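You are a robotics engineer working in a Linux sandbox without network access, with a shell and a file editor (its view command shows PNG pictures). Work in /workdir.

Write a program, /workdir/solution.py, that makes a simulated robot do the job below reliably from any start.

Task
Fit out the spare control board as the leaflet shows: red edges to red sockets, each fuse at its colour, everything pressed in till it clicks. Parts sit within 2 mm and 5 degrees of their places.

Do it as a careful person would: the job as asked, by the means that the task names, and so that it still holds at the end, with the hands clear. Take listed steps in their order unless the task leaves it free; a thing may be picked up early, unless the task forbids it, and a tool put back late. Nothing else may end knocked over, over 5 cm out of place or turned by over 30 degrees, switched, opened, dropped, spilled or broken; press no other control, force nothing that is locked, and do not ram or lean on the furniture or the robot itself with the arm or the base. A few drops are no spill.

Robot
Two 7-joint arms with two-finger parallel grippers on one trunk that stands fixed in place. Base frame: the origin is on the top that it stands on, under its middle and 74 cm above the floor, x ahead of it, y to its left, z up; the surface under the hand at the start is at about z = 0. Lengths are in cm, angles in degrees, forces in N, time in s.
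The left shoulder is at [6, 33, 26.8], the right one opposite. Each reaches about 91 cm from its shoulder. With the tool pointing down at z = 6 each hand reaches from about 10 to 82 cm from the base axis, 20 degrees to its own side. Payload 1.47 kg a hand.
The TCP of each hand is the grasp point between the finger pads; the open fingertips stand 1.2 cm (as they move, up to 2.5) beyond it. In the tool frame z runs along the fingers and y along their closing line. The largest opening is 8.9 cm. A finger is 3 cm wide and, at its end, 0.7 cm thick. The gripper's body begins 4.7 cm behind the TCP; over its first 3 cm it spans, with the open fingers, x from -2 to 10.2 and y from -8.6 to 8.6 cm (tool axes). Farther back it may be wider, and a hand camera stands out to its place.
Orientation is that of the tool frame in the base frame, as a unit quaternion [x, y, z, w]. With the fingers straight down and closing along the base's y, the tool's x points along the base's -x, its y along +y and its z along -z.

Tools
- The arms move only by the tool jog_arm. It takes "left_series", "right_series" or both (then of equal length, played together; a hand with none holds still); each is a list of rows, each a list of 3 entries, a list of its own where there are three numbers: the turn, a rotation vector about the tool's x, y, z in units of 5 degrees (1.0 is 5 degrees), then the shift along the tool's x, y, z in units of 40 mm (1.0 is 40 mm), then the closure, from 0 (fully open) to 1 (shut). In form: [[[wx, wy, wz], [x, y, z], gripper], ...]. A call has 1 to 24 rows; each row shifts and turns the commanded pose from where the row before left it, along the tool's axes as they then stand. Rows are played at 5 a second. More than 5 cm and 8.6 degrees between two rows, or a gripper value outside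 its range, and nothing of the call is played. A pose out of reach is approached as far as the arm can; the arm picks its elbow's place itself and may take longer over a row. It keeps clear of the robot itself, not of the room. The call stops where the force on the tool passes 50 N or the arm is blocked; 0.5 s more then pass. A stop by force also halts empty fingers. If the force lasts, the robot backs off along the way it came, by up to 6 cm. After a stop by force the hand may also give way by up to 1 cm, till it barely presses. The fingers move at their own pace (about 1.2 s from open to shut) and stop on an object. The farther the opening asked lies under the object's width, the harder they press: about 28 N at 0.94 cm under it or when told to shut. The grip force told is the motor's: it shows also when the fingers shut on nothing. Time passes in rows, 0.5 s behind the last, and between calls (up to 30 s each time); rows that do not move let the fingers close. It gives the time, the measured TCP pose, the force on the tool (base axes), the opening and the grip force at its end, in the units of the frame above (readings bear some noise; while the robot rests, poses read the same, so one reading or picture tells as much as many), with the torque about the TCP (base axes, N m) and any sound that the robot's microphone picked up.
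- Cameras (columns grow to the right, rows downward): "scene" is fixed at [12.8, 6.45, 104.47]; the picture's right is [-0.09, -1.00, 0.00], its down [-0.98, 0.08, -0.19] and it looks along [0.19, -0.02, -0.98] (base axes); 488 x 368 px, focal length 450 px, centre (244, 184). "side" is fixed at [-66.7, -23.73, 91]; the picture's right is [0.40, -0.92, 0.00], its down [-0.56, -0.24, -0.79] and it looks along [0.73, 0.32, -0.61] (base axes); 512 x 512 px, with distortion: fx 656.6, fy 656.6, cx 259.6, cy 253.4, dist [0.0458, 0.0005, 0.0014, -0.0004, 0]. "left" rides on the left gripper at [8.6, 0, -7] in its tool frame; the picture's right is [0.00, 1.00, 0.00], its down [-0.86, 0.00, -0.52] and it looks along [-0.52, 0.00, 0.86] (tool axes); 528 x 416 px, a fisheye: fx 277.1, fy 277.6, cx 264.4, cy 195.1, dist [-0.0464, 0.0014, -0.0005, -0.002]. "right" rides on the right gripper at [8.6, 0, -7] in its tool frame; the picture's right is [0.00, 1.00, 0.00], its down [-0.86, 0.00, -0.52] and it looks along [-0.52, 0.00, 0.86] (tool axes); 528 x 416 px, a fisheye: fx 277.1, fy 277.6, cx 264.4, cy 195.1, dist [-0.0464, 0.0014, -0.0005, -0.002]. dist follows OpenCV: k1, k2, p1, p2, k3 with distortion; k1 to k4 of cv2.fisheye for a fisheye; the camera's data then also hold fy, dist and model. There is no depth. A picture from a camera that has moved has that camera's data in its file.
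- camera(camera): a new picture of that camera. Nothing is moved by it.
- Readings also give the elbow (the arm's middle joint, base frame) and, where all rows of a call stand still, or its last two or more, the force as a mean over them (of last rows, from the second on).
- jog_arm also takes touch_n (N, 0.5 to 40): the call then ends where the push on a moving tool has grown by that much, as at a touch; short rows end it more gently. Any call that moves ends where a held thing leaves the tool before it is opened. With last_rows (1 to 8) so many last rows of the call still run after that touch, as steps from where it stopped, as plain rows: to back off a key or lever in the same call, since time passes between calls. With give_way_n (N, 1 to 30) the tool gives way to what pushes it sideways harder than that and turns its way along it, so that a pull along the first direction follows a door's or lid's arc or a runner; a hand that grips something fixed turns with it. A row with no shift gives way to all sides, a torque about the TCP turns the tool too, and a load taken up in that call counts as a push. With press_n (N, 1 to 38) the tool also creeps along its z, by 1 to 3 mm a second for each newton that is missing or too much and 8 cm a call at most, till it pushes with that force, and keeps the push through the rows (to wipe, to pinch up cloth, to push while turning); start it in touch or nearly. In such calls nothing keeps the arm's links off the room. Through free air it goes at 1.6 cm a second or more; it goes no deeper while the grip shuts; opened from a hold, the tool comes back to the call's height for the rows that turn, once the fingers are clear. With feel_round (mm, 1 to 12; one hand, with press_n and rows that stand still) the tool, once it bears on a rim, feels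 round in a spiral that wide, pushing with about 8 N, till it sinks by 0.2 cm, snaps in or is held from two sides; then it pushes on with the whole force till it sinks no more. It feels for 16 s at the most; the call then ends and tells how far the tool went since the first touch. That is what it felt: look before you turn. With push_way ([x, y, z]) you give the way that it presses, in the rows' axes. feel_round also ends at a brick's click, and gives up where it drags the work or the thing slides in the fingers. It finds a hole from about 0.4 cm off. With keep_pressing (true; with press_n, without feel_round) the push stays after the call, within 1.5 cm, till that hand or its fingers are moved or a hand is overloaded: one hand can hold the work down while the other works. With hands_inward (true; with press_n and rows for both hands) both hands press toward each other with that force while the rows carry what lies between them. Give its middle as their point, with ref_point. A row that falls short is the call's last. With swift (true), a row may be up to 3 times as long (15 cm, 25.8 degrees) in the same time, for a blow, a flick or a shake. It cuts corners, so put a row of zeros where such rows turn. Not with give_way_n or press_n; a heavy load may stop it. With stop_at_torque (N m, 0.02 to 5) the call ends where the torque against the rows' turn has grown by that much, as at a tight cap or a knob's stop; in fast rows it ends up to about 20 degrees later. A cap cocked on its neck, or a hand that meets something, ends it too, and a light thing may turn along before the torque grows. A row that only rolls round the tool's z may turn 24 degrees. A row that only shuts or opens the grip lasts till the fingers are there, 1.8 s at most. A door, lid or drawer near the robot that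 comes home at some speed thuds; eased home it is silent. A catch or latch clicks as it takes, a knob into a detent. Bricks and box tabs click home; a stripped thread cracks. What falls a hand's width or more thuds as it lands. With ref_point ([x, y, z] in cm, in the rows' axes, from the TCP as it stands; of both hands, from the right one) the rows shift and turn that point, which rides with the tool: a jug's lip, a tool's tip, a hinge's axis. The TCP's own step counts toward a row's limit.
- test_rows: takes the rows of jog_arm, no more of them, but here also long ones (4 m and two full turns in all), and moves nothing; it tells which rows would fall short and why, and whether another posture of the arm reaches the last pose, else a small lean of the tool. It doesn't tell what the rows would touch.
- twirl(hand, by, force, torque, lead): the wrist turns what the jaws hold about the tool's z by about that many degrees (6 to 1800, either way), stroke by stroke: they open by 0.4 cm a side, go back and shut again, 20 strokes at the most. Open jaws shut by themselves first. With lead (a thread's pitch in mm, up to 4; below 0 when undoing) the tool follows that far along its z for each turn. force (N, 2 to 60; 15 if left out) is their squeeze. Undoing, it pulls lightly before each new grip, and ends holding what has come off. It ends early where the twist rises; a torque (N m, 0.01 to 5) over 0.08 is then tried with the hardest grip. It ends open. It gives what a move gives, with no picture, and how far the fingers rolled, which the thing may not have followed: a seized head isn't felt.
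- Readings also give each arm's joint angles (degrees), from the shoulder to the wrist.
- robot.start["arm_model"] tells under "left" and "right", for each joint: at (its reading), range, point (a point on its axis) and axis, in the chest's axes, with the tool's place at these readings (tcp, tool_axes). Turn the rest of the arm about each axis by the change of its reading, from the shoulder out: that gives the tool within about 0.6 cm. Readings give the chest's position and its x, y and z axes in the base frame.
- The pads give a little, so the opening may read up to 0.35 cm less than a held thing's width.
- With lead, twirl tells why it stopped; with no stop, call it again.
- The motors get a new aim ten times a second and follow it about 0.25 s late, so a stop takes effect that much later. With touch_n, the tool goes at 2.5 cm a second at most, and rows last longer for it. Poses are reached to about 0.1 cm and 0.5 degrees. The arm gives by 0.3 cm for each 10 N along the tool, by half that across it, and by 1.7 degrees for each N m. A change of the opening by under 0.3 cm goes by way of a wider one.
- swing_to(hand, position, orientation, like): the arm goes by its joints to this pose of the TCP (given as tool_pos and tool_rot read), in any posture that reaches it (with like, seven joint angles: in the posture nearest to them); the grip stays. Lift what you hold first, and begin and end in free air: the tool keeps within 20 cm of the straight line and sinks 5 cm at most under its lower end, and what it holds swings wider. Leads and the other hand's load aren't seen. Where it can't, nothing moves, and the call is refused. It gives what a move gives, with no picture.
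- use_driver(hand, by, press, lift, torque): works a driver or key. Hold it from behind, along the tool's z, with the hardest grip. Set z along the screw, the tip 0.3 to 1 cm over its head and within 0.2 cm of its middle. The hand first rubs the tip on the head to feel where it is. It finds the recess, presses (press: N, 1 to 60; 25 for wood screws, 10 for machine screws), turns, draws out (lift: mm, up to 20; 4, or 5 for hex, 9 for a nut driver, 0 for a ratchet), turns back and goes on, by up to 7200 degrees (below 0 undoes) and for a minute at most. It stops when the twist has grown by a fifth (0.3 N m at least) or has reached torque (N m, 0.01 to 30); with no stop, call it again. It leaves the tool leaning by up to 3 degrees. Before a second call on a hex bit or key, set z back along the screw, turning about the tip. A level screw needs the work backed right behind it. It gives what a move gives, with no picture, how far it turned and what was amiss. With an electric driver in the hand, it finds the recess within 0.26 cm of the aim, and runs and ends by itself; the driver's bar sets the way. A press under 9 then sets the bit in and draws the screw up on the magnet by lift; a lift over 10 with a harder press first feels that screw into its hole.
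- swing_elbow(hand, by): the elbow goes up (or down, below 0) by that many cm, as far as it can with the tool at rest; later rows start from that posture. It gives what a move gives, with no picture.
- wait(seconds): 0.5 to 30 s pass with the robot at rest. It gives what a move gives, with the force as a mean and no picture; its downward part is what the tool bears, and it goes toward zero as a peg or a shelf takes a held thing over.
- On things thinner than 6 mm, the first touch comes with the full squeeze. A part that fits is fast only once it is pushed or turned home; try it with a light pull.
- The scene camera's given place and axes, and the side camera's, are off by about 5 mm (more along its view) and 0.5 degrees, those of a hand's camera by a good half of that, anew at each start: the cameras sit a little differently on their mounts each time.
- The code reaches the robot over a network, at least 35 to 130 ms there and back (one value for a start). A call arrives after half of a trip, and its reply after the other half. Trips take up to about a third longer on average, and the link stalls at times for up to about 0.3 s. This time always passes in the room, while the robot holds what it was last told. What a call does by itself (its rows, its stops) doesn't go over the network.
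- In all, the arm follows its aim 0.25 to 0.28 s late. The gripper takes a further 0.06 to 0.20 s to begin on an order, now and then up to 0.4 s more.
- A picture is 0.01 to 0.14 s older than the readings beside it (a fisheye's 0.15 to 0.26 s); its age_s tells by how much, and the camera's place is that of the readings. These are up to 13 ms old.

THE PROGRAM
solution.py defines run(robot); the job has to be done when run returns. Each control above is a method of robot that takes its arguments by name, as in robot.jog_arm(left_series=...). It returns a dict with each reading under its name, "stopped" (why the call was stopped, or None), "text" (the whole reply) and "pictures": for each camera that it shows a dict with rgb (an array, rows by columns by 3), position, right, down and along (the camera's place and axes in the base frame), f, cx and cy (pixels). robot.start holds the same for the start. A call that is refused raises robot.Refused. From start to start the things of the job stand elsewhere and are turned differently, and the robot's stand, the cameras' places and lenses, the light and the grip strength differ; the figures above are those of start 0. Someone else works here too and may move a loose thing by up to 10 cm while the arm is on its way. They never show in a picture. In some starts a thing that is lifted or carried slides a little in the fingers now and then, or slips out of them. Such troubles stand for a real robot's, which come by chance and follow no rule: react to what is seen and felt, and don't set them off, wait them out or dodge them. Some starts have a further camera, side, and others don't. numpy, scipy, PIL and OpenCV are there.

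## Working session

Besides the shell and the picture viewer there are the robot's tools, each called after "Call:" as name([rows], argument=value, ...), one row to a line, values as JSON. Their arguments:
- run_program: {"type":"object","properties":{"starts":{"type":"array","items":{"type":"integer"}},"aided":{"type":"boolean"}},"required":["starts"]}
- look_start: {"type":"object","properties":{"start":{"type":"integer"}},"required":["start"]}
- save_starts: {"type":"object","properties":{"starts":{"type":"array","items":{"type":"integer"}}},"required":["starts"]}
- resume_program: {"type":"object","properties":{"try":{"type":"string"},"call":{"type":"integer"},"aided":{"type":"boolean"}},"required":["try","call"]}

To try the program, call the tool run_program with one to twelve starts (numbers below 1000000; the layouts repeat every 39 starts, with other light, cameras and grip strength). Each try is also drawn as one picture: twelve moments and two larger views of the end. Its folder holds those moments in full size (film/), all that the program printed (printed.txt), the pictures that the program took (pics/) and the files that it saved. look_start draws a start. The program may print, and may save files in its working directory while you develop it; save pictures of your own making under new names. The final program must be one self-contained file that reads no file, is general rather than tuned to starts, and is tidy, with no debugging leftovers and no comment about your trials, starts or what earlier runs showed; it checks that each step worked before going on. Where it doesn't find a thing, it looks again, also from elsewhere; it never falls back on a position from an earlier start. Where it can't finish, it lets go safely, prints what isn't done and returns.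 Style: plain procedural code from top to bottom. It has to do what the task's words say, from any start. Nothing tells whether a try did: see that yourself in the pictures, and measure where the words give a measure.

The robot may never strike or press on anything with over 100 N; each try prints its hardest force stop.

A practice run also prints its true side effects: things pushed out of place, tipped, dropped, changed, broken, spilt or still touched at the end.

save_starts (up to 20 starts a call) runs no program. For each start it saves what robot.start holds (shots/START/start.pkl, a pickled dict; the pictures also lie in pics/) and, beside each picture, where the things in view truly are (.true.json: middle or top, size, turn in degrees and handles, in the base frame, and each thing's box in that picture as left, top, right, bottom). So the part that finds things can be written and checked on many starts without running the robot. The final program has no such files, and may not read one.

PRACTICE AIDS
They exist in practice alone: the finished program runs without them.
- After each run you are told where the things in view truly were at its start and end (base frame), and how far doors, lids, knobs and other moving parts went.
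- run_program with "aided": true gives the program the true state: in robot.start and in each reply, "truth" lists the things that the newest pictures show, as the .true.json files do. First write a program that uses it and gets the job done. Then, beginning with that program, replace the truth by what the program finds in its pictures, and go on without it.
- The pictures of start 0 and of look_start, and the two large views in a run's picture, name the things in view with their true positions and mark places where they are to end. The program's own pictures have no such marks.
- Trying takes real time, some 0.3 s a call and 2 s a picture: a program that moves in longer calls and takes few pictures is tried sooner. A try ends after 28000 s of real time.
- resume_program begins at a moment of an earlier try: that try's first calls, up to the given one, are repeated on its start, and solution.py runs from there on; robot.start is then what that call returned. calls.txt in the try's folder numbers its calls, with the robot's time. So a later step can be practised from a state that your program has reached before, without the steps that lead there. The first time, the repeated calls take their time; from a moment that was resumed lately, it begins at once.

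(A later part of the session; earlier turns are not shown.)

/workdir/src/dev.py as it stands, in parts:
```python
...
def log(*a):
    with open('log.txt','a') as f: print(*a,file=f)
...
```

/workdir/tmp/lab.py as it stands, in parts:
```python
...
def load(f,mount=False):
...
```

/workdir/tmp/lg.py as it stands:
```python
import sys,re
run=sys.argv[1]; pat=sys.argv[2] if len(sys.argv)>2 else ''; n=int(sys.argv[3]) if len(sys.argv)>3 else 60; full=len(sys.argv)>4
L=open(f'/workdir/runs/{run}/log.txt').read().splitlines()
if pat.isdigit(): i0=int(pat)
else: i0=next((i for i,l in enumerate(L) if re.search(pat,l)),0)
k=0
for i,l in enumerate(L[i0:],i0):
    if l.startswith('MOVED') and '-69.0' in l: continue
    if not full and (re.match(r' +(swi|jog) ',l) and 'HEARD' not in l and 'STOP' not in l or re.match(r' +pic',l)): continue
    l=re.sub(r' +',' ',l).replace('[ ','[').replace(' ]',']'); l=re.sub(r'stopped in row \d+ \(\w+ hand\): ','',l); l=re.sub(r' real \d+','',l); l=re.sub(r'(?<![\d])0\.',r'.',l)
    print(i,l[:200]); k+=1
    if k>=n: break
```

```bash
cd /workdir; python tmp/lg.py 028_start1 385 42 | cut -c1-210
```

```text
396  identify at [26.8 -10.6 .68] [4. . .1 . .1 . . .9 .] blue fuse [26.6 -10.61 .32] up [-.01 .99 .14] [err 11,2,4 tilt 82/90] sh .87 fi .69 hue .72 lead .00 g 674 GOOD
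397  identify at [26.8 -10.6 .68] [4. . .1 . .1 . . .9 .] radio module [26.86 -10.09 .71] up [. -.92 .4] sh .62 fi .41 hue .31 lead .02 g 306 GOOD
398  refit blue fuse [26.6 -10.61 .29] up [-. .99 .15] [err 11,1,1 tilt 82/90] moved [. -. -.04 -.3 -.77 -.08] sh .87 fi .68 hue .72 lead .00 g 673 GOOD
399 PLAN blue fuse [26.6 -10.61 .29] up [-. .99 .15] [err 11,1,1 tilt 82/90] down right cost 21.74 grip 0,2 bite .15 tip [-.96 .67 .91] lean 35 -> 34 to [-20.38 -16.18 .23]
407  refit blue fuse [26.56 -10.62 .27] up [-. .99 .15] [err 7,0,-1 tilt 81/90] moved [.03 .04 -.02 -.29 -.05 -.46] sh .88 fi .81 hue .94 lead .00 g 249 GOOD
410  refit blue fuse [26.56 -10.62 .26] up [-. .99 .17] [err 8,1,-1 tilt 80/90] moved [.01 -.01 -.03 -1.06 -.32 -.61] sh .80 fi .72 hue .94 lead .00 g 379 GOOD
411  jog r t 510.3 [25.89 -10.87 3.18] lean 35 gap 2.56 F [.4, -.2, 1.2] STOP touch
412  at grasp tool off [-.07 -.04 .2 .21 -.4 .16]
446  identify at [30. 14.6 .67] [5.4 . .1 . .4 . .6 . .1] radio module [29.53 14.69 .7] up [-.02 -.02 1.] [err 4,0,3 tilt 1/0] sh .89 fi .70 hue .72 lead .83 g 975 GOOD
447  refit radio module [29.53 14.69 .69] up [-.01 -.01 1.] [err 3,0,2 tilt 1/0] moved [.01 .01 -.01 .44 -.56 -.01] sh .89 fi .70 hue .72 lead .83 g 976 GOOD
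458  identify at [27.2 -9.4 .68] [3.8 . .1 . .1 . . 1.9 .] blue fuse [27.03 -9.52 .28] up [-. -.99 .13] [err -2,-3,0 tilt 82/90] sh .90 fi .75 hue .95 lead .00 g 607 GOOD
459  refit blue fuse [27.03 -9.52 .27] up [-. -.99 .14] [err -2,-3,-1 tilt 82/90] moved [. . -.01 -.19 -.21 -.02] sh .90 fi .75 hue .95 lead .00 g 607 GOOD
460 PLAN blue fuse [27.03 -9.52 .27] up [-. -.99 .14] [err -2,-3,-1 tilt 82/90] down left cost 22.47 grip 0,2 bite .14 tip [.82 -.89 .91] lean 45 -> 44 to [-22.84 -19.89 .23]
467  refit blue fuse [27. -9.5 .25] up [-. -.99 .15] [err -5,-1,-2 tilt 82/90] moved [.04 .01 -.02 -.53 -.04 -.24] sh .88 fi .77 hue .94 lead .00 g 394 GOOD
470  refit blue fuse [27.01 -9.52 .26] up [-. -.99 .17] [err -4,-2,-1 tilt 80/90] moved [-.01 . -.01 -1.32 -.44 -.45] sh .58 fi .62 hue .65 lead .00 g 498 GOOD
471  jog l t 603.3 [25.99 -9.52 3.09] lean 45 gap 2.6 F [.0, .2, 1.1] STOP touch
472  at grasp tool off [.01 -.05 .18 .12 -.16 .27]
490  identify at [14. -19.4 .68] [5. . .5 4. . . . . .7] terminal block [14.07 -19.27 1.1] up [. . 1.] [err 5,-4,2 tilt 0/0] sh .92 fi .67 hue .95 lead .00 g 758 GOOD
491  refit terminal block [14.08 -19.27 1.1] up [. . 1.] [err 5,-4,2 tilt 0/0] moved [-. . -. .06 .09 .05] sh .92 fi .67 hue .95 lead .00 g 756 GOOD
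503  identify at [27.6 -8.6 .68] [3.8 . .1 . .1 . . 1.3 .] blue fuse [27.57 -8.68 .29] up [-.01 .98 .18] [err 2,3,1 tilt 79/90] sh .78 fi .65 hue .85 lead .00 g 695 GOOD
504  refit blue fuse [27.57 -8.68 .27] up [. .98 .18] [err 2,3,0 tilt 79/90] moved [. . -.02 .1 -.74 .04] sh .78 fi .65 hue .85 lead .00 g 695 GOOD
505 PLAN blue fuse [27.57 -8.68 .27] up [. .98 .18] [err 2,3,0 tilt 79/90] None
525  identify at [27.6 -8.6 .68] [3.8 .1 .1 . .1 . . 1.3 .] blue fuse [27.58 -8.7 .24] up [.01 .99 .16] [err 3,1,-4 tilt 81/90] sh .80 fi .67 hue .90 lead .00 g 601 GOOD
526  refit blue fuse [27.58 -8.7 .25] up [. .99 .16] [err 3,1,-2 tilt 81/90] moved [-. -. .02 .16 .33 .02] sh .79 fi .66 hue .90 lead .00 g 597 GOOD
527 PLAN blue fuse [27.58 -8.7 .25] up [. .99 .16] [err 3,1,-2 tilt 81/90] None
542  identify at [27.6 -8.6 .68] [4.1 .1 .1 . .2 . . 1.2 .] blue fuse [27.57 -8.75 .36] up [.03 -.95 -.3] [err 2,-3,9 tilt 108/90] sh .71 fi .52 hue .73 lead .00 g 620 GOOD
543  refit blue fuse [27.56 -8.74 .46] up [.01 -.95 -.32] [err 2,-2,18 tilt 108/90] moved [. -.01 .11 1.25 -1.2 .25] sh .70 fi .50 hue .72 lead .00 g 603 GOOD
544 PLAN blue fuse [27.56 -8.74 .46] up [.01 -.95 -.32] [err 2,-2,18 tilt 108/90] None
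565  identify at [27.6 -8.6 .68] [4.1 .1 .1 . .1 . . 1.2 .] blue fuse [27.66 -8.73 .24] up [.14 -.99 .06] [err 11,-1,-4 tilt 86/90] sh .75 fi .61 hue .94 lead .00 g 697 GOOD
566  refit blue fuse [27.66 -8.73 .36] up [.13 -.99 .03] [err 11,-2,8 tilt 88/90] moved [-. .01 .15 2.2 -.08 -.1] sh .74 fi .60 hue .94 lead .00 g 688 GOOD
567 PLAN blue fuse [27.66 -8.73 .36] up [.13 -.99 .03] [err 11,-2,8 tilt 88/90] None
584  identify at [27.6 -8.6 .68] [4. .1 .1 . .1 . . 1.2 .] blue fuse [27.64 -8.71 .26] up [.03 -.98 .21] [err 9,1,-2 tilt 78/90] sh .78 fi .69 hue .94 lead .00 g 723 GOOD
585  refit blue fuse [27.64 -8.71 .26] up [. -.98 .2] [err 9,1,-2 tilt 78/90] moved [.01 . .01 .69 -1.33 .01] sh .78 fi .69 hue .94 lead .00 g 715 GOOD
586 PLAN blue fuse [27.64 -8.71 .26] up [. -.98 .2] [err 9,1,-2 tilt 78/90] None
605  identify at [27.6 -8.6 .68] [3.9 . .1 . .1 . . 1.2 .] blue fuse [27.55 -8.76 .36] up [-.05 .88 -.48] [err 0,-5,8 tilt 119/90] sh .75 fi .59 hue .81 lead .00 g 685 GOOD
606  refit blue fuse [27.54 -8.76 .58] up [-.01 .86 -.5] [err -1,-4,31 tilt 120/90] moved [-. -.01 .25 1.96 -1.86 .02] sh .72 fi .54 hue .80 lead .00 g 651 GOOD
607 PLAN blue fuse [27.54 -8.76 .58] up [-.01 .86 -.5] [err -1,-4,31 tilt 120/90] None
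622  identify at [27.6 -8.6 .68] [3.8 . .1 . .1 . . 1.3 .] blue fuse [27.55 -8.69 .24] up [-.01 -.99 .17] [err 0,2,-4 tilt 80/90] sh .74 fi .64 hue .86 lead .00 g 667 GOOD
623  refit blue fuse [27.55 -8.69 .25] up [. -.99 .17] [err 0,2,-2 tilt 80/90] moved [-. -. .01 .03 .54 -.] sh .74 fi .64 hue .86 lead .00 g 667 GOOD
624 PLAN blue fuse [27.55 -8.69 .25] up [. -.99 .17] [err 0,2,-2 tilt 80/90] None
641  identify at [27.6 -8.6 .68] [3.9 .1 .1 . .1 . . 1.3 .] blue fuse [27.58 -8.71 .2] up [.01 .99 .14] [err 3,0,-8 tilt 82/90] sh .73 fi .63 hue .86 lead .00 g 649 GOOD
642  refit blue fuse [27.58 -8.71 .23] up [. .99 .14] [err 3,0,-5 tilt 82/90] moved [-. -. .04 .38 .84 .08] sh .74 fi .62 hue .85 lead .00 g 653 GOOD
```

```bash
cd /workdir; python tmp/lg.py 028_start25 700 14 f | cut -c1-200;  python tmp/lg.py 028_start25 714 34 f | cut -c1-200; python tmp/lg.py 028_start25 1084 12 | cut -c1-200
```

```text
700  jog r t 903.5 [6.41 3.53 10.56] lean 16 gap .0 F [-.2, .0, .2]
701  swi r t 904.3 [6.72 8.15 8.98] lean 15 gap .0 F [.6, .2, .0] dq 0
702  pic 115 right
703  swi r t 907.0 [7.29 8.4 9.02] lean 15 gap .0 F [-.4, -1.3, -.1] dq 2
704  pic 116 right
705  identify at [6.8 8.6 .71] [5.6 . .1 . .5 . .4 . .] radio module [6.43 8.73 .76] up [-.01 -.01 1.] [err 6,2,5 tilt 1/0] sh .84 fi .72 hue .65 lead .67 g 660 GOOD
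706  refit radio module [6.43 8.72 .73] up [-. . 1.] [err 6,0,2 tilt 0/0] moved [-. .01 -.04 .51 -.66 -.23] sh .84 fi .71 hue .65 lead .68 g 655 GOOD
707 PLAN radio module [6.43 8.72 .73] up [-. . 1.] [err 6,0,2 tilt 0/0] FIT right cost 1.77 grip 1,0 bite .29 tip [. .46 1.13] lean 0 -> 0 to [1.7 -2.6 1.8]
708  swi r t 912.8 [6.59 8.81 8.91] lean 7 gap .0 F [.4, .3, -.5] dq 7
709  swi r t 914.8 [6.04 8.42 9.23] lean 0 gap .0 F [.9, .2, .6] dq 16
710  jog r t 916.0 [6.06 8.42 9.18] lean 0 gap 2.17 F [.4, -.5, -1.2]
711  jog r t 917.3 [6.04 8.47 7.67] lean 0 gap 2.17 F [-.4, .7, -.6]
712  pic 117 right
713  refit radio module [6.41 8.7 .71] up [-. -.01 1.] [err 4,-2,0 tilt 0/0] moved [-. .03 -.02 -.35 .12 .27] sh .89 fi .75 hue .74 lead .73 g 233 GOOD
714  jog r t 919.9 [5.95 8.49 4.68] lean 0 gap 2.17 F [.3, -.1, .3]
715  pic 118 right
716  refit radio module [6.43 8.66 .72] up [. -. 1.] [err 6,-6,1 tilt 0/0] moved [-.04 .01 .01 .2 -.47 -.52] sh .83 fi .68 hue .74 lead .68 g 209 GOOD
717  jog r t 922.5 [5.95 8.5 3.65] lean 0 gap 2.17 F [-.3, .6, .1]
718  at grasp tool off [-.12 .13 .01 .26 -.19 .07]
719  jog r t 923.7 [5.93 8.5 3.67] lean 0 gap 1.51 F [.1, -.4, .0]
720  jog r t 926.2 [6.02 8.48 8.74] lean 0 gap 1.51 F [-.2, .4, .0]
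721  swi r t 928.1 [4.56 6. 10.4] lean 0 gap 1.51 F [.7, -.4, -.5] dq 5
722  swi r t 929.9 [3.27 3.4 12.19] lean 0 gap 1.51 F [-.3, -.3, -.4] dq 10
723  swi r t 931.8 [2.35 .63 14.05] lean 0 gap 1.51 F [.1, 1.0, -.7] dq 10
724  swi r t 933.6 [1.7 -2.13 15.97] lean 0 gap 1.46 F [.3, -.9, -.1] dq 6
725  swi r t 935.0 [1.69 -2.14 11.] lean 0 gap .01 F [-.1, .0, .1] dq 6 STOP stopped (right hand): the held thing left the tool
726  TRAVEL right stopped zone [60. 9. 7. 127. -1. 44. -68.] [3.52 14.58 4.1] [66. 9. 1. 127. . 44. -69.] [3.52 14.84 4.1]
727  jog r t 936.7 [1.68 -2.11 14.15] lean 0 gap .01 F [.6, -.6, -.4]
728  jog r t 938.1 [1.67 -2.11 14.13] lean 0 gap .01 F [.2, .6, -.4]
729  swi r t 939.9 [.84 1.65 19.58] lean 31 gap .01 F [.8, .1, -.5] dq 1
730  pic 119 right
731  swi r t 942.7 [3.97 -5.2 9.1] lean 15 gap .01 F [.5, -.1, .4] dq 1
732  pic 120 right
733  swi r t 945.1 [3.75 -4.26 9.03] lean 10 gap .01 F [-.4, .9, -.6] dq 2
734  swi r t 946.8 [5.19 -4.64 9.65] lean 15 gap .01 F [-.7, -.3, -.5] dq 0
735  swi r t 947.6 [5.26 -4.59 9.1] lean 15 gap .01 F [.2, -.6, -.3] dq 1
736  pic 121 right
737  identify at [4. -4.6 2.27] [3.2 . .9 . .8 . .7 . .8] radio module [4.11 -4.62 3.] up [-. .72 -.7] [err 0,1,8 tilt 134/135] sh .83 fi .72 hue .74 lead .91 g 255 GOOD
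738  refit radio module [4.1 -4.61 2.95] up [-.01 .73 -.69] [err -1,2,4 tilt 134/135] moved [.02 . -.05 -.64 .32 -.06] sh .84 fi .70 hue .74 lead .91 g 256 GOOD
739 PLAN radio module [4.1 -4.61 2.95] up [-.01 .73 -.69] [err -1,2,4 tilt 134/135] None
740  swi r t 954.6 [4.62 -.82 19.58] lean 31 gap .01 F [.1, -.1, 1.1] dq 1
741  pic 122 right
742  swi r t 957.5 [3.58 -5.26 9.13] lean 15 gap .01 F [.4, -.5, .3] dq 5
743  pic 123 right
744  swi r t 959.9 [3.3 -4.14 8.94] lean 10 gap .01 F [.3, .2, .7] dq 0
745  swi r t 961.6 [4.75 -4.67 9.69] lean 15 gap .01 F [-.7, .7, .0] dq 5
746  swi r t 962.3 [4.84 -4.56 9.09] lean 15 gap .01 F [-.4, .1, .0] dq 5
747  pic 124 right
1084  identify at [4. -5. 2.27] [2.2 . .7 . .7 . .5 . .6] radio module [4.38 -4.66 2.85] up [.17 .53 -.83] [err 27,-3,-6 tilt 146/135] sh .81 fi .52 hue .77 lead .86 g 479 GOOD
1085  refit radio module [4.36 -4.66 2.88] up [.17 .54 -.83] [err 25,-2,-4 tilt 146/135] moved [.02 .02 .02 -.14 .06 .76] sh .82 fi .53 hue .77 lead .87 g 482 GOOD
1086 PLAN radio module [4.36 -4.66 2.88] up [.17 .54 -.83] [err 25,-2,-4 tilt 146/135] down right cost 28.81 grip 0,1 bite .16 tip [.12 . -.14] lean 51 -> -36 to [-1.48 -13.18 1.06]
1097  refit radio module [4.24 -4.56 2.9] up [.17 .54 -.83] [err 13,7,-2 tilt 146/135] moved [.1 . .02 -.01 .05 6.3] sh .93 fi .81 hue .72 lead .85 g 130 GOOD
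1100  refit radio module [4.25 -4.57 2.9] up [.17 .54 -.83] [err 14,7,-2 tilt 146/135] moved [-.01 . . -.07 .16 .29] sh .94 fi .83 hue .72 lead .94 g 176 GOOD
1102  at grasp tool off [-.13 -.01 .08 -.01 .29 -.2]
1114  identify at [4.4 -4.6 2.27] [3.1 . .8 . .8 . 1.2 . .7] radio module [4.22 -4.77 2.99] up [-. .71 -.7] [err -3,0,8 tilt 135/135] sh .88 fi .71 hue .74 lead .87 g 332 GOOD
1115  refit radio module [4.21 -4.75 2.95] up [-. .72 -.7] [err -4,2,4 tilt 134/135] moved [.02 -.01 -.04 -.29 .11 -.12] sh .88 fi .70 hue .74 lead .87 g 339 GOOD
1116 PLAN radio module [4.21 -4.75 2.95] up [-. .72 -.7] [err -4,2,4 tilt 134/135] None
1125  identify at [4.4 -5. 2.27] [2.7 . .8 . .9 . .7 . .7] radio module [4.23 -4.74 2.96] up [-. .71 -.7] [err -2,4,4 tilt 134/135] sh .82 fi .69 hue .75 lead .94 g 229 GOOD
1126  refit radio module [4.22 -4.73 2.93] up [-. .72 -.7] [err -3,4,2 tilt 134/135] moved [.01 . -.03 -.29 -.03 .06] sh .83 fi .68 hue .75 lead .94 g 235 GOOD
1127 PLAN radio module [4.22 -4.73 2.93] up [-. .72 -.7] [err -3,4,2 tilt 134/135] None
```

```bash
cd /workdir; python tmp/lg.py 028_start17 77 27 f | cut -c1-250
```

```text
77 PLAN axis driver [-2.87 9.13 .75] up [-.99 -.01 -.15] [err 5,-1,7 tilt 99/100] HAND right cost 3.53 grip 0,1 bite .52 tip [-.07 . -.33] lean 4 | left cost .73 grip 1,0 bite .62 tip [. -.13 1.59] lean 
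78  swi r t 129.9 [-2.63 8.07 8.45] lean 9 gap .0 F [.1, -.7, -.6] dq 2
79  swi r t 131.8 [-3.03 7.9 9.04] lean 4 gap .0 F [.2, .2, .2] dq 3
80  jog r t 133.1 [-3.02 7.9 9.04] lean 4 gap 2.81 F [-.2, -.2, -.3]
81  jog r t 134.5 [-2.99 7.97 7.56] lean 5 gap 2.81 F [-.3, -.3, .7]
82  pic 21 right
83  refit axis driver [-2.9 9.18 .71] up [-.99 . -.15] [err 3,4,3 tilt 99/100] moved [.07 -. -.04 .59 -.61 -1.44] sh .91 fi .81 hue .87 lead .51 g 197 GOOD
84  jog r t 137.2 [-2.97 7.96 4.49] lean 4 gap 2.81 F [-.8, .2, .1]
85  pic 22 right
86  refit axis driver [-2.9 9.19 .71] up [-.99 . -.15] [err 3,4,3 tilt 99/100] moved [-. -.01 . -. .1 .43] sh .89 fi .73 hue .84 lead .61 g 153 GOOD
87  jog r t 139.6 [-2.97 8.01 3.52] lean 4 gap 2.81 F [.2, .1, -.1]
88  at grasp tool off [-.03 .03 .02 .05 .35 .06]
89  jog r t 141.0 [-2.97 8.01 3.52] lean 4 gap 2.05 F [.7, -.2, .3]
90  jog r t 143.5 [-2.96 8.12 8.42] lean 4 gap 2.05 F [-.1, -1.0, -.7]
91  TRAVEL right refused zone [57. 31. -7. 100. 10. 49. -89.] [2.03 5.89 4.11] [81. 36. -15. 128. -27. -47. -102.] [3.37 5.56 -1.13]
92  TRAVEL right refused [57. 31. -7. 100. 10. 49. -89.] [2.03 5.89 4.11] [81. 36. -15. 128. -27. -47. -102.] [3.37 5.56 -1.13]
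93  jog r t 144.9 [-2.96 8.12 8.42] lean 4 gap 2.05 F [.2, -.2, -.8]
94  swi r t 146.6 [-2.46 9.73 9.24] lean 5 gap 2.05 F [.3, -.3, .7] dq 1
95  jog r t 149.0 [-2.39 9.65 5.13] lean 4 gap 2.05 F [-.2, -.2, .2]
96  pic 23 right
97  held change [-.01 .01 -.02 .06 .03 -.19] slid .00 sh .92 fi .76 hue .83 lead .76 g 229 GOOD was [err 6,-1,-3 tilt 99/100] now [err 5,0,0 tilt 99/100]
98  jog r t 150.8 [-2.53 9.72 4.15] lean 4 gap 2.05 F [-.6, -.3, .0]
99  jog r t 152.7 [-2.44 9.73 3.49] lean 4 gap 2.05 F [-.3, .2, .3] STOP touch
100  jog r t 154.1 [-2.44 9.73 3.49] lean 4 gap 2.87 F [.4, .3, .0]
101  jog r t 156.8 [-2.48 9.7 8.47] lean 4 gap 2.87 F [.3, -.8, .1]
102 PLAN axis driver [-3.2 10.62 .7] up [-.99 -. -.16] [err 0,7,-168 tilt 99/100] HAND right cost 3.48 grip 0,1 bite .56 tip [.38 . -.33] lean 8 | left cost .75 grip 1,0 bite .59 tip [. .39 1.69] lean 5 m
103  swi r t 158.2 [-2.49 9.75 8.5] lean 8 gap 2.87 F [-.4, -.5, .5] dq 0
```

```bash
cd /workdir; grep -n -i -E "76|force" runs/028_start17/printed.txt | head; grep -n "STOP" runs/028_start17/log.txt | grep -v "touch" | grep -v "sank" | cut -c1-260 | head; grep -n -i "force on\|N;" runs/028_start17/calls.txt | head -5
```

```text
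620:     jog l t 754.4 [ 1.7  -2.49  5.6 ] lean 24 gap 1.48 F [1.9, -2.2, -0.5]  STOP stopped in row 5 (left hand): the force on the tool passed its limit at 76 N (the readings are from after the stop) HEARD snap real 1471
```

```bash
cd /workdir; python tmp/lg.py 028_start17 582 42 f | grep -v -E " swi | pic" | cut -c1-230; tail -n +1 runs/028_start17/calls.txt | awk '$0 ~ /75[0-6]\./' | cut -c1-300 | head; grep -h "HEARD snap" runs/02[3-8]*/log.txt | sed -E 's/.*F \[([^]]*)\].*/\1/' | python -c "
import sys,numpy as np
F=np.array([[float(x) for x in l.split(',')] for l in sys.stdin]); n=np.linalg.norm(F,axis=1); print(len(F),np.percentile(n,[50,90,99,100]))"
```

```text
582 PLAN radio module [14.81 -17.63 .71] up [-.01 -.01 1.] [err -2,-1,1 tilt 1/0] FIT left cost 5.52 grip 1,0 bite .22 tip [. 1.1 1.76] lean -25 -> -25 to [1.7 -2.6 1.8]
587  jog l t 724.5 [14.74 -17.76 9.5] lean 24 gap 2.27 F [.6, .1, -.3]
588  jog l t 725.7 [14.75 -17.64 8.11] lean 25 gap 2.27 F [-.5, -.8, .8]
590  refit radio module [14.77 -17.55 .71] up [-. -.01 1.] [err -7,7,2 tilt 1/0] moved [.09 -.02 . .02 -.2 -.2] sh .88 fi .77 hue .74 lead .77 g 288 GOOD
591  jog l t 728.5 [14.75 -17.62 4.94] lean 25 gap 2.27 F [-1.0, -.5, .3]
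593  refit radio module [14.77 -17.58 .7] up [. -.01 1.] [err -7,5,1 tilt 1/0] moved [-.02 .01 -.01 .19 -.09 .24] sh .87 fi .74 hue .56 lead .53 g 279 GOOD
594  jog l t 730.9 [14.85 -17.62 4.02] lean 24 gap 2.27 F [-.6, .2, .4]
595  at grasp tool off [.06 .02 . -.12 .13 .]
596  jog l t 732.2 [14.85 -17.63 4.01] lean 24 gap 1.48 F [-.6, -.1, -.1]
597  jog l t 734.9 [14.94 -17.6 9.03] lean 25 gap 1.48 F [-.5, .0, .1]
600 REFUSED [-15.14 -17.43 22.35 158.47 -126.15 -27.04 -84.06] 
601 REFUSED [4.33 -21.67 15.17 160.79 -93.18 -2.77 -57.38] 
604 REFUSED [-15.14 -17.43 22.35 158.47 -126.15 -27.04 -84.06] 
607  jog l t 744.5 [1.7 -2.58 8.5] lean 25 gap 1.48 F [.2, -.1, .5]
609  held change [-.01 -. -.01 -.09 -.27 -.02] slid .00 sh .89 fi .76 hue .66 lead .77 g 312 GOOD was [err 3,-8,2 tilt 0/1] now [err 3,-9,4 tilt 0/1]
610  over seat: tool off [.03 -.02 2.72 .2 .4 .06] board seen [.01 .02 . -.05 -.03 -.]
611  jog l t 747.1 [1.68 -2.52 6.82] lean 25 gap 1.48 F [-.2, -.9, -.5]
613  held change [-.01 .01 -.02 -.01 -.77 .02] slid .00 sh .89 fi .76 hue .57 lead .73 g 228 GOOD was [err -3,-8,-1 tilt 1/1] now [err -3,-9,2 tilt 1/1]
614  over seat: tool off [-.01 -.02 1.09 1.18 -.21 -.07] board seen [.02 .01 .01 -.02 -.03 .03]
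615  jog l t 749.1 [1.68 -2.49 6.51] lean 24 gap 1.48 F [.5, .3, .0]
616  at grasp tool off [-. .01 .72 -.07 .05 .04]
617  jog l t 750.6 [1.67 -2.52 6.27] lean 24 gap 1.48 F [-.4, .2, 1.6] STOP touch
618  pushed tool off [-.01 -.02 .48 -.07 .05 .04]
619  jog l t 754.4 [1.7 -2.49 5.6] lean 24 gap 1.48 F [1.9, -2.2, -.5] STOP the force on the tool passed its limit at 76 N (the readings are from after the stop) HEARD snap
620  pushed tool off [.03 .01 -.19 -.2 .49 -.49]
621  jog l t 755.7 [1.7 -2.46 5.62] lean 24 gap 2.02 F [-.2, -.6, 1.4]
622  jog l t 758.3 [1.78 -2.43 10.61] lean 24 gap 1.88 F [-.3, -.2, .2]
433 750.6 s jog_arm
434 754.4 s jog_arm
435 755.7 s jog_arm
257 [ 1.67630546 14.98525965 17.78255384 21.62313576]
```

```bash
cd /workdir; python - <<'EOF'
import pickle,glob,re,numpy as np
d=pickle.load(open(sorted(glob.glob('/workdir/runs/028_start17/v*.pkl'))[-14],'rb'))
L=open('/workdir/runs/028_start17/log.txt').read().splitlines()
n=int(L[612].split()[1]); d=pickle.load(open(f'/workdir/runs/028_start17/v{n:03d}.pkl','rb')); print(d['readings']['left_joint angles'])
# first-touch heights and click heights
import collections
first=collections.defaultdict(list); click=collections.defaultdict(list)
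for f in glob.glob('/workdir/runs/02[3-8]*/log.txt'):
    L=open(f).read().splitlines(); kind=None
    for i,l in enumerate(L):
        if l.startswith('PLAN'): kind=l.split()[2] if l.split()[2] in('fuse','driver') else l.split()[1]
        if 'pushed tool' in l:
            z=float(l.split('[')[1].split()[2])
            if 'at grasp' in L[i-2]: first[kind].append(z)
            if 'HEARD snap' in L[i-1]: click[kind].append((z,'first' if 'at grasp' in L[i-2] else 'later'))
for k in first:
    print(k,len(first[k]),'first touch pct',np.percentile(first[k],[0,10,50,90,97,100]).round(2),'click z',np.percentile([z for z,_ in click[k]],[0,10,50,90,97,100]).round(2),'in first',sum(w=='first' for _,w in click[k]),'/',len(click[k]))
EOF
```

```text
[-2.8, -9.4, 5.8, 168.4, -95.4, -17.8, -123.2]
radio 43 first touch pct [0.13 0.33 0.47 0.64 0.71 0.73] click z [-0.19 -0.12  0.01  0.12  0.15  0.16] in first 0 / 26
host 37 first touch pct [0.36 0.41 0.51 0.71 0.8  0.82] click z [-0.1  -0.08  0.    0.09  0.14  0.25] in first 0 / 24
fan 24 first touch pct [0.06 0.07 0.12 0.45 0.62 0.64] click z [0.06 0.07 0.1  0.13 0.15 0.15] in first 18 / 24
driver 110 first touch pct [-0.07 -0.03  0.03  0.51  0.81  0.89] click z [-0.23 -0.08 -0.    0.1   0.26  0.34] in first 72 / 104
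fuse 73 first touch pct [-0.14  0.06  0.48  0.63  0.95  1.  ] click z [-0.29 -0.13 -0.04  0.07  0.11  0.72] in first 1 / 58
terminal 19 first touch pct [-0.01  0.01  0.1   0.56  0.88  1.13] click z [-0.09 -0.01  0.04  0.15  0.36  0.46] in first 12 / 19
```

```bash
cd /workdir; python - <<'EOF'
import glob,re,numpy as np
for f in sorted(glob.glob('/workdir/runs/02[3-8]*/log.txt')):
    L=open(f).read().splitlines(); plan=None
    for i,l in enumerate(L):
        if l.startswith('PLAN'): plan=l; first=True
        if 'at grasp' in l and plan and first:
            first=False
            off=[float(x) for x in l.split('[')[1].replace(']','').split()[:3]]
            gap=re.search(r'gap (\S+)',L[i+1]); nxt=re.search(r'gap (\S+)',L[i+2]) if i+2<len(L) else None
            ok=nxt and gap and abs(float(gap[1])-float(nxt[1]))<0.1
            if 'STOP' in L[i-1] or not ok:
                m=re.search(r'grip \d,(\d) bite (\S+).*?lean (-?\d+)',plan)
                print(f.split('/')[-2],i,plan.split()[1][:4],'ax',m[1],'bite',m[2],'lean',m[3],'STOP' if 'STOP' in L[i-1] else '',off,'gap',gap and gap[1],'ok' if ok else 'FAIL')
EOF
grep -c "^PLAN" runs/02[3-8]*/log.txt | awk -F: '{s+=$2} END {print s}'
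python - <<'EOF'
import glob,re,numpy as np,collections
H=collections.defaultdict(list); R=collections.defaultdict(list)
for f in sorted(glob.glob('/workdir/runs/02[3-8]*/log.txt')):
    for l in open(f):
        m=re.search(r'err (-?\d+),(-?\d+),(-?\d+).*hue (\S+)',l)
        if m and max(abs(int(x)) for x in m.groups()[:3])<30:
            if l.startswith('SEATED'): H[l.split()[1]].append(float(m[4]))
            if l.startswith('  refit'): R[l.split()[1]].append(float(m[4]))
for k in H: print(k,len(H[k]),np.sort(H[k])[:5],'refit',len(R[k]),np.sort(R[k])[:8])
EOF
```

```text
023_start11 439 yell ax 0 bite 0.16 lean 17 STOP [-0.04, 0.03, 0.09] gap 0.0 FAIL
023_start12 166 axis ax 0 bite 0.40 lean 22  [0.15, -0.22, -0.04] gap 1.08 FAIL
023_start12 590 red ax 0 bite 0.17 lean -26  [-0.0, -0.02, 0.33] gap 0.01 FAIL
028_start1 412 blue ax 2 bite 0.15 lean 35 STOP [-0.07, -0.04, 0.2] gap 0.0 FAIL
028_start1 472 blue ax 2 bite 0.14 lean 45 STOP [0.01, -0.05, 0.18] gap 0.0 FAIL
028_start25 1102 radi ax 1 bite 0.16 lean 51  [-0.13, -0.01, 0.08] gap 2.36 FAIL
028_start3 369 red ax 0 bite 0.15 lean 1 STOP [-0.09, 0.13, 0.25] gap 0.0 FAIL
028_start4 397 blue ax 2 bite 0.15 lean -11 STOP [0.1, -0.02, 0.13] gap 0.67 FAIL
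028_start6 93 axis ax 1 bite 0.28 lean -1  [-0.03, 0.0, -0.11] gap 0.0 FAIL
028_start8 429 blue ax 2 bite 0.15 lean -26 STOP [0.0, 0.11, 0.1] gap 1.82 ok
028_start8 571 yell ax 0 bite 0.20 lean -1 STOP [-0.1, -0.07, 0.57] gap 2.73 ok
401
axis 80 [0.93 0.93 0.93 0.93 0.93] refit 267 [0.63 0.66 0.79 0.83 0.84 0.84 0.84 0.84]
extruder 20 [0.93 0.93 0.93 0.93 0.93] refit 74 [0.83 0.84 0.84 0.86 0.86 0.88 0.9  0.91]
red 20 [0.95 0.95 0.95 0.95 0.95] refit 92 [0.94 0.94 0.94 0.94 0.94 0.94 0.94 0.94]
blue 19 [0.52 0.58 0.68 0.7  0.72] refit 96 [0.38 0.46 0.65 0.68 0.72 0.72 0.78 0.81]
yellow 18 [0.89 0.9  0.95 0.95 0.95] refit 84 [0.55 0.58 0.6  0.62 0.94 0.94 0.94 0.94]
terminal 19 [0.95 0.95 0.95 0.95 0.95] refit 62 [0.94 0.94 0.94 0.94 0.94 0.94 0.94 0.94]
radio 25 [0.73 0.74 0.74 0.74 0.74] refit 134 [0.44 0.47 0.51 0.52 0.53 0.54 0.56 0.56]
host 25 [0.5  0.89 0.89 0.9  0.9 ] refit 113 [0.6  0.8  0.81 0.82 0.86 0.87 0.87 0.87]
fan 24 [0.83 0.83 0.84 0.84 0.84] refit 105 [0.8  0.83 0.84 0.84 0.84 0.84 0.84 0.84]
```

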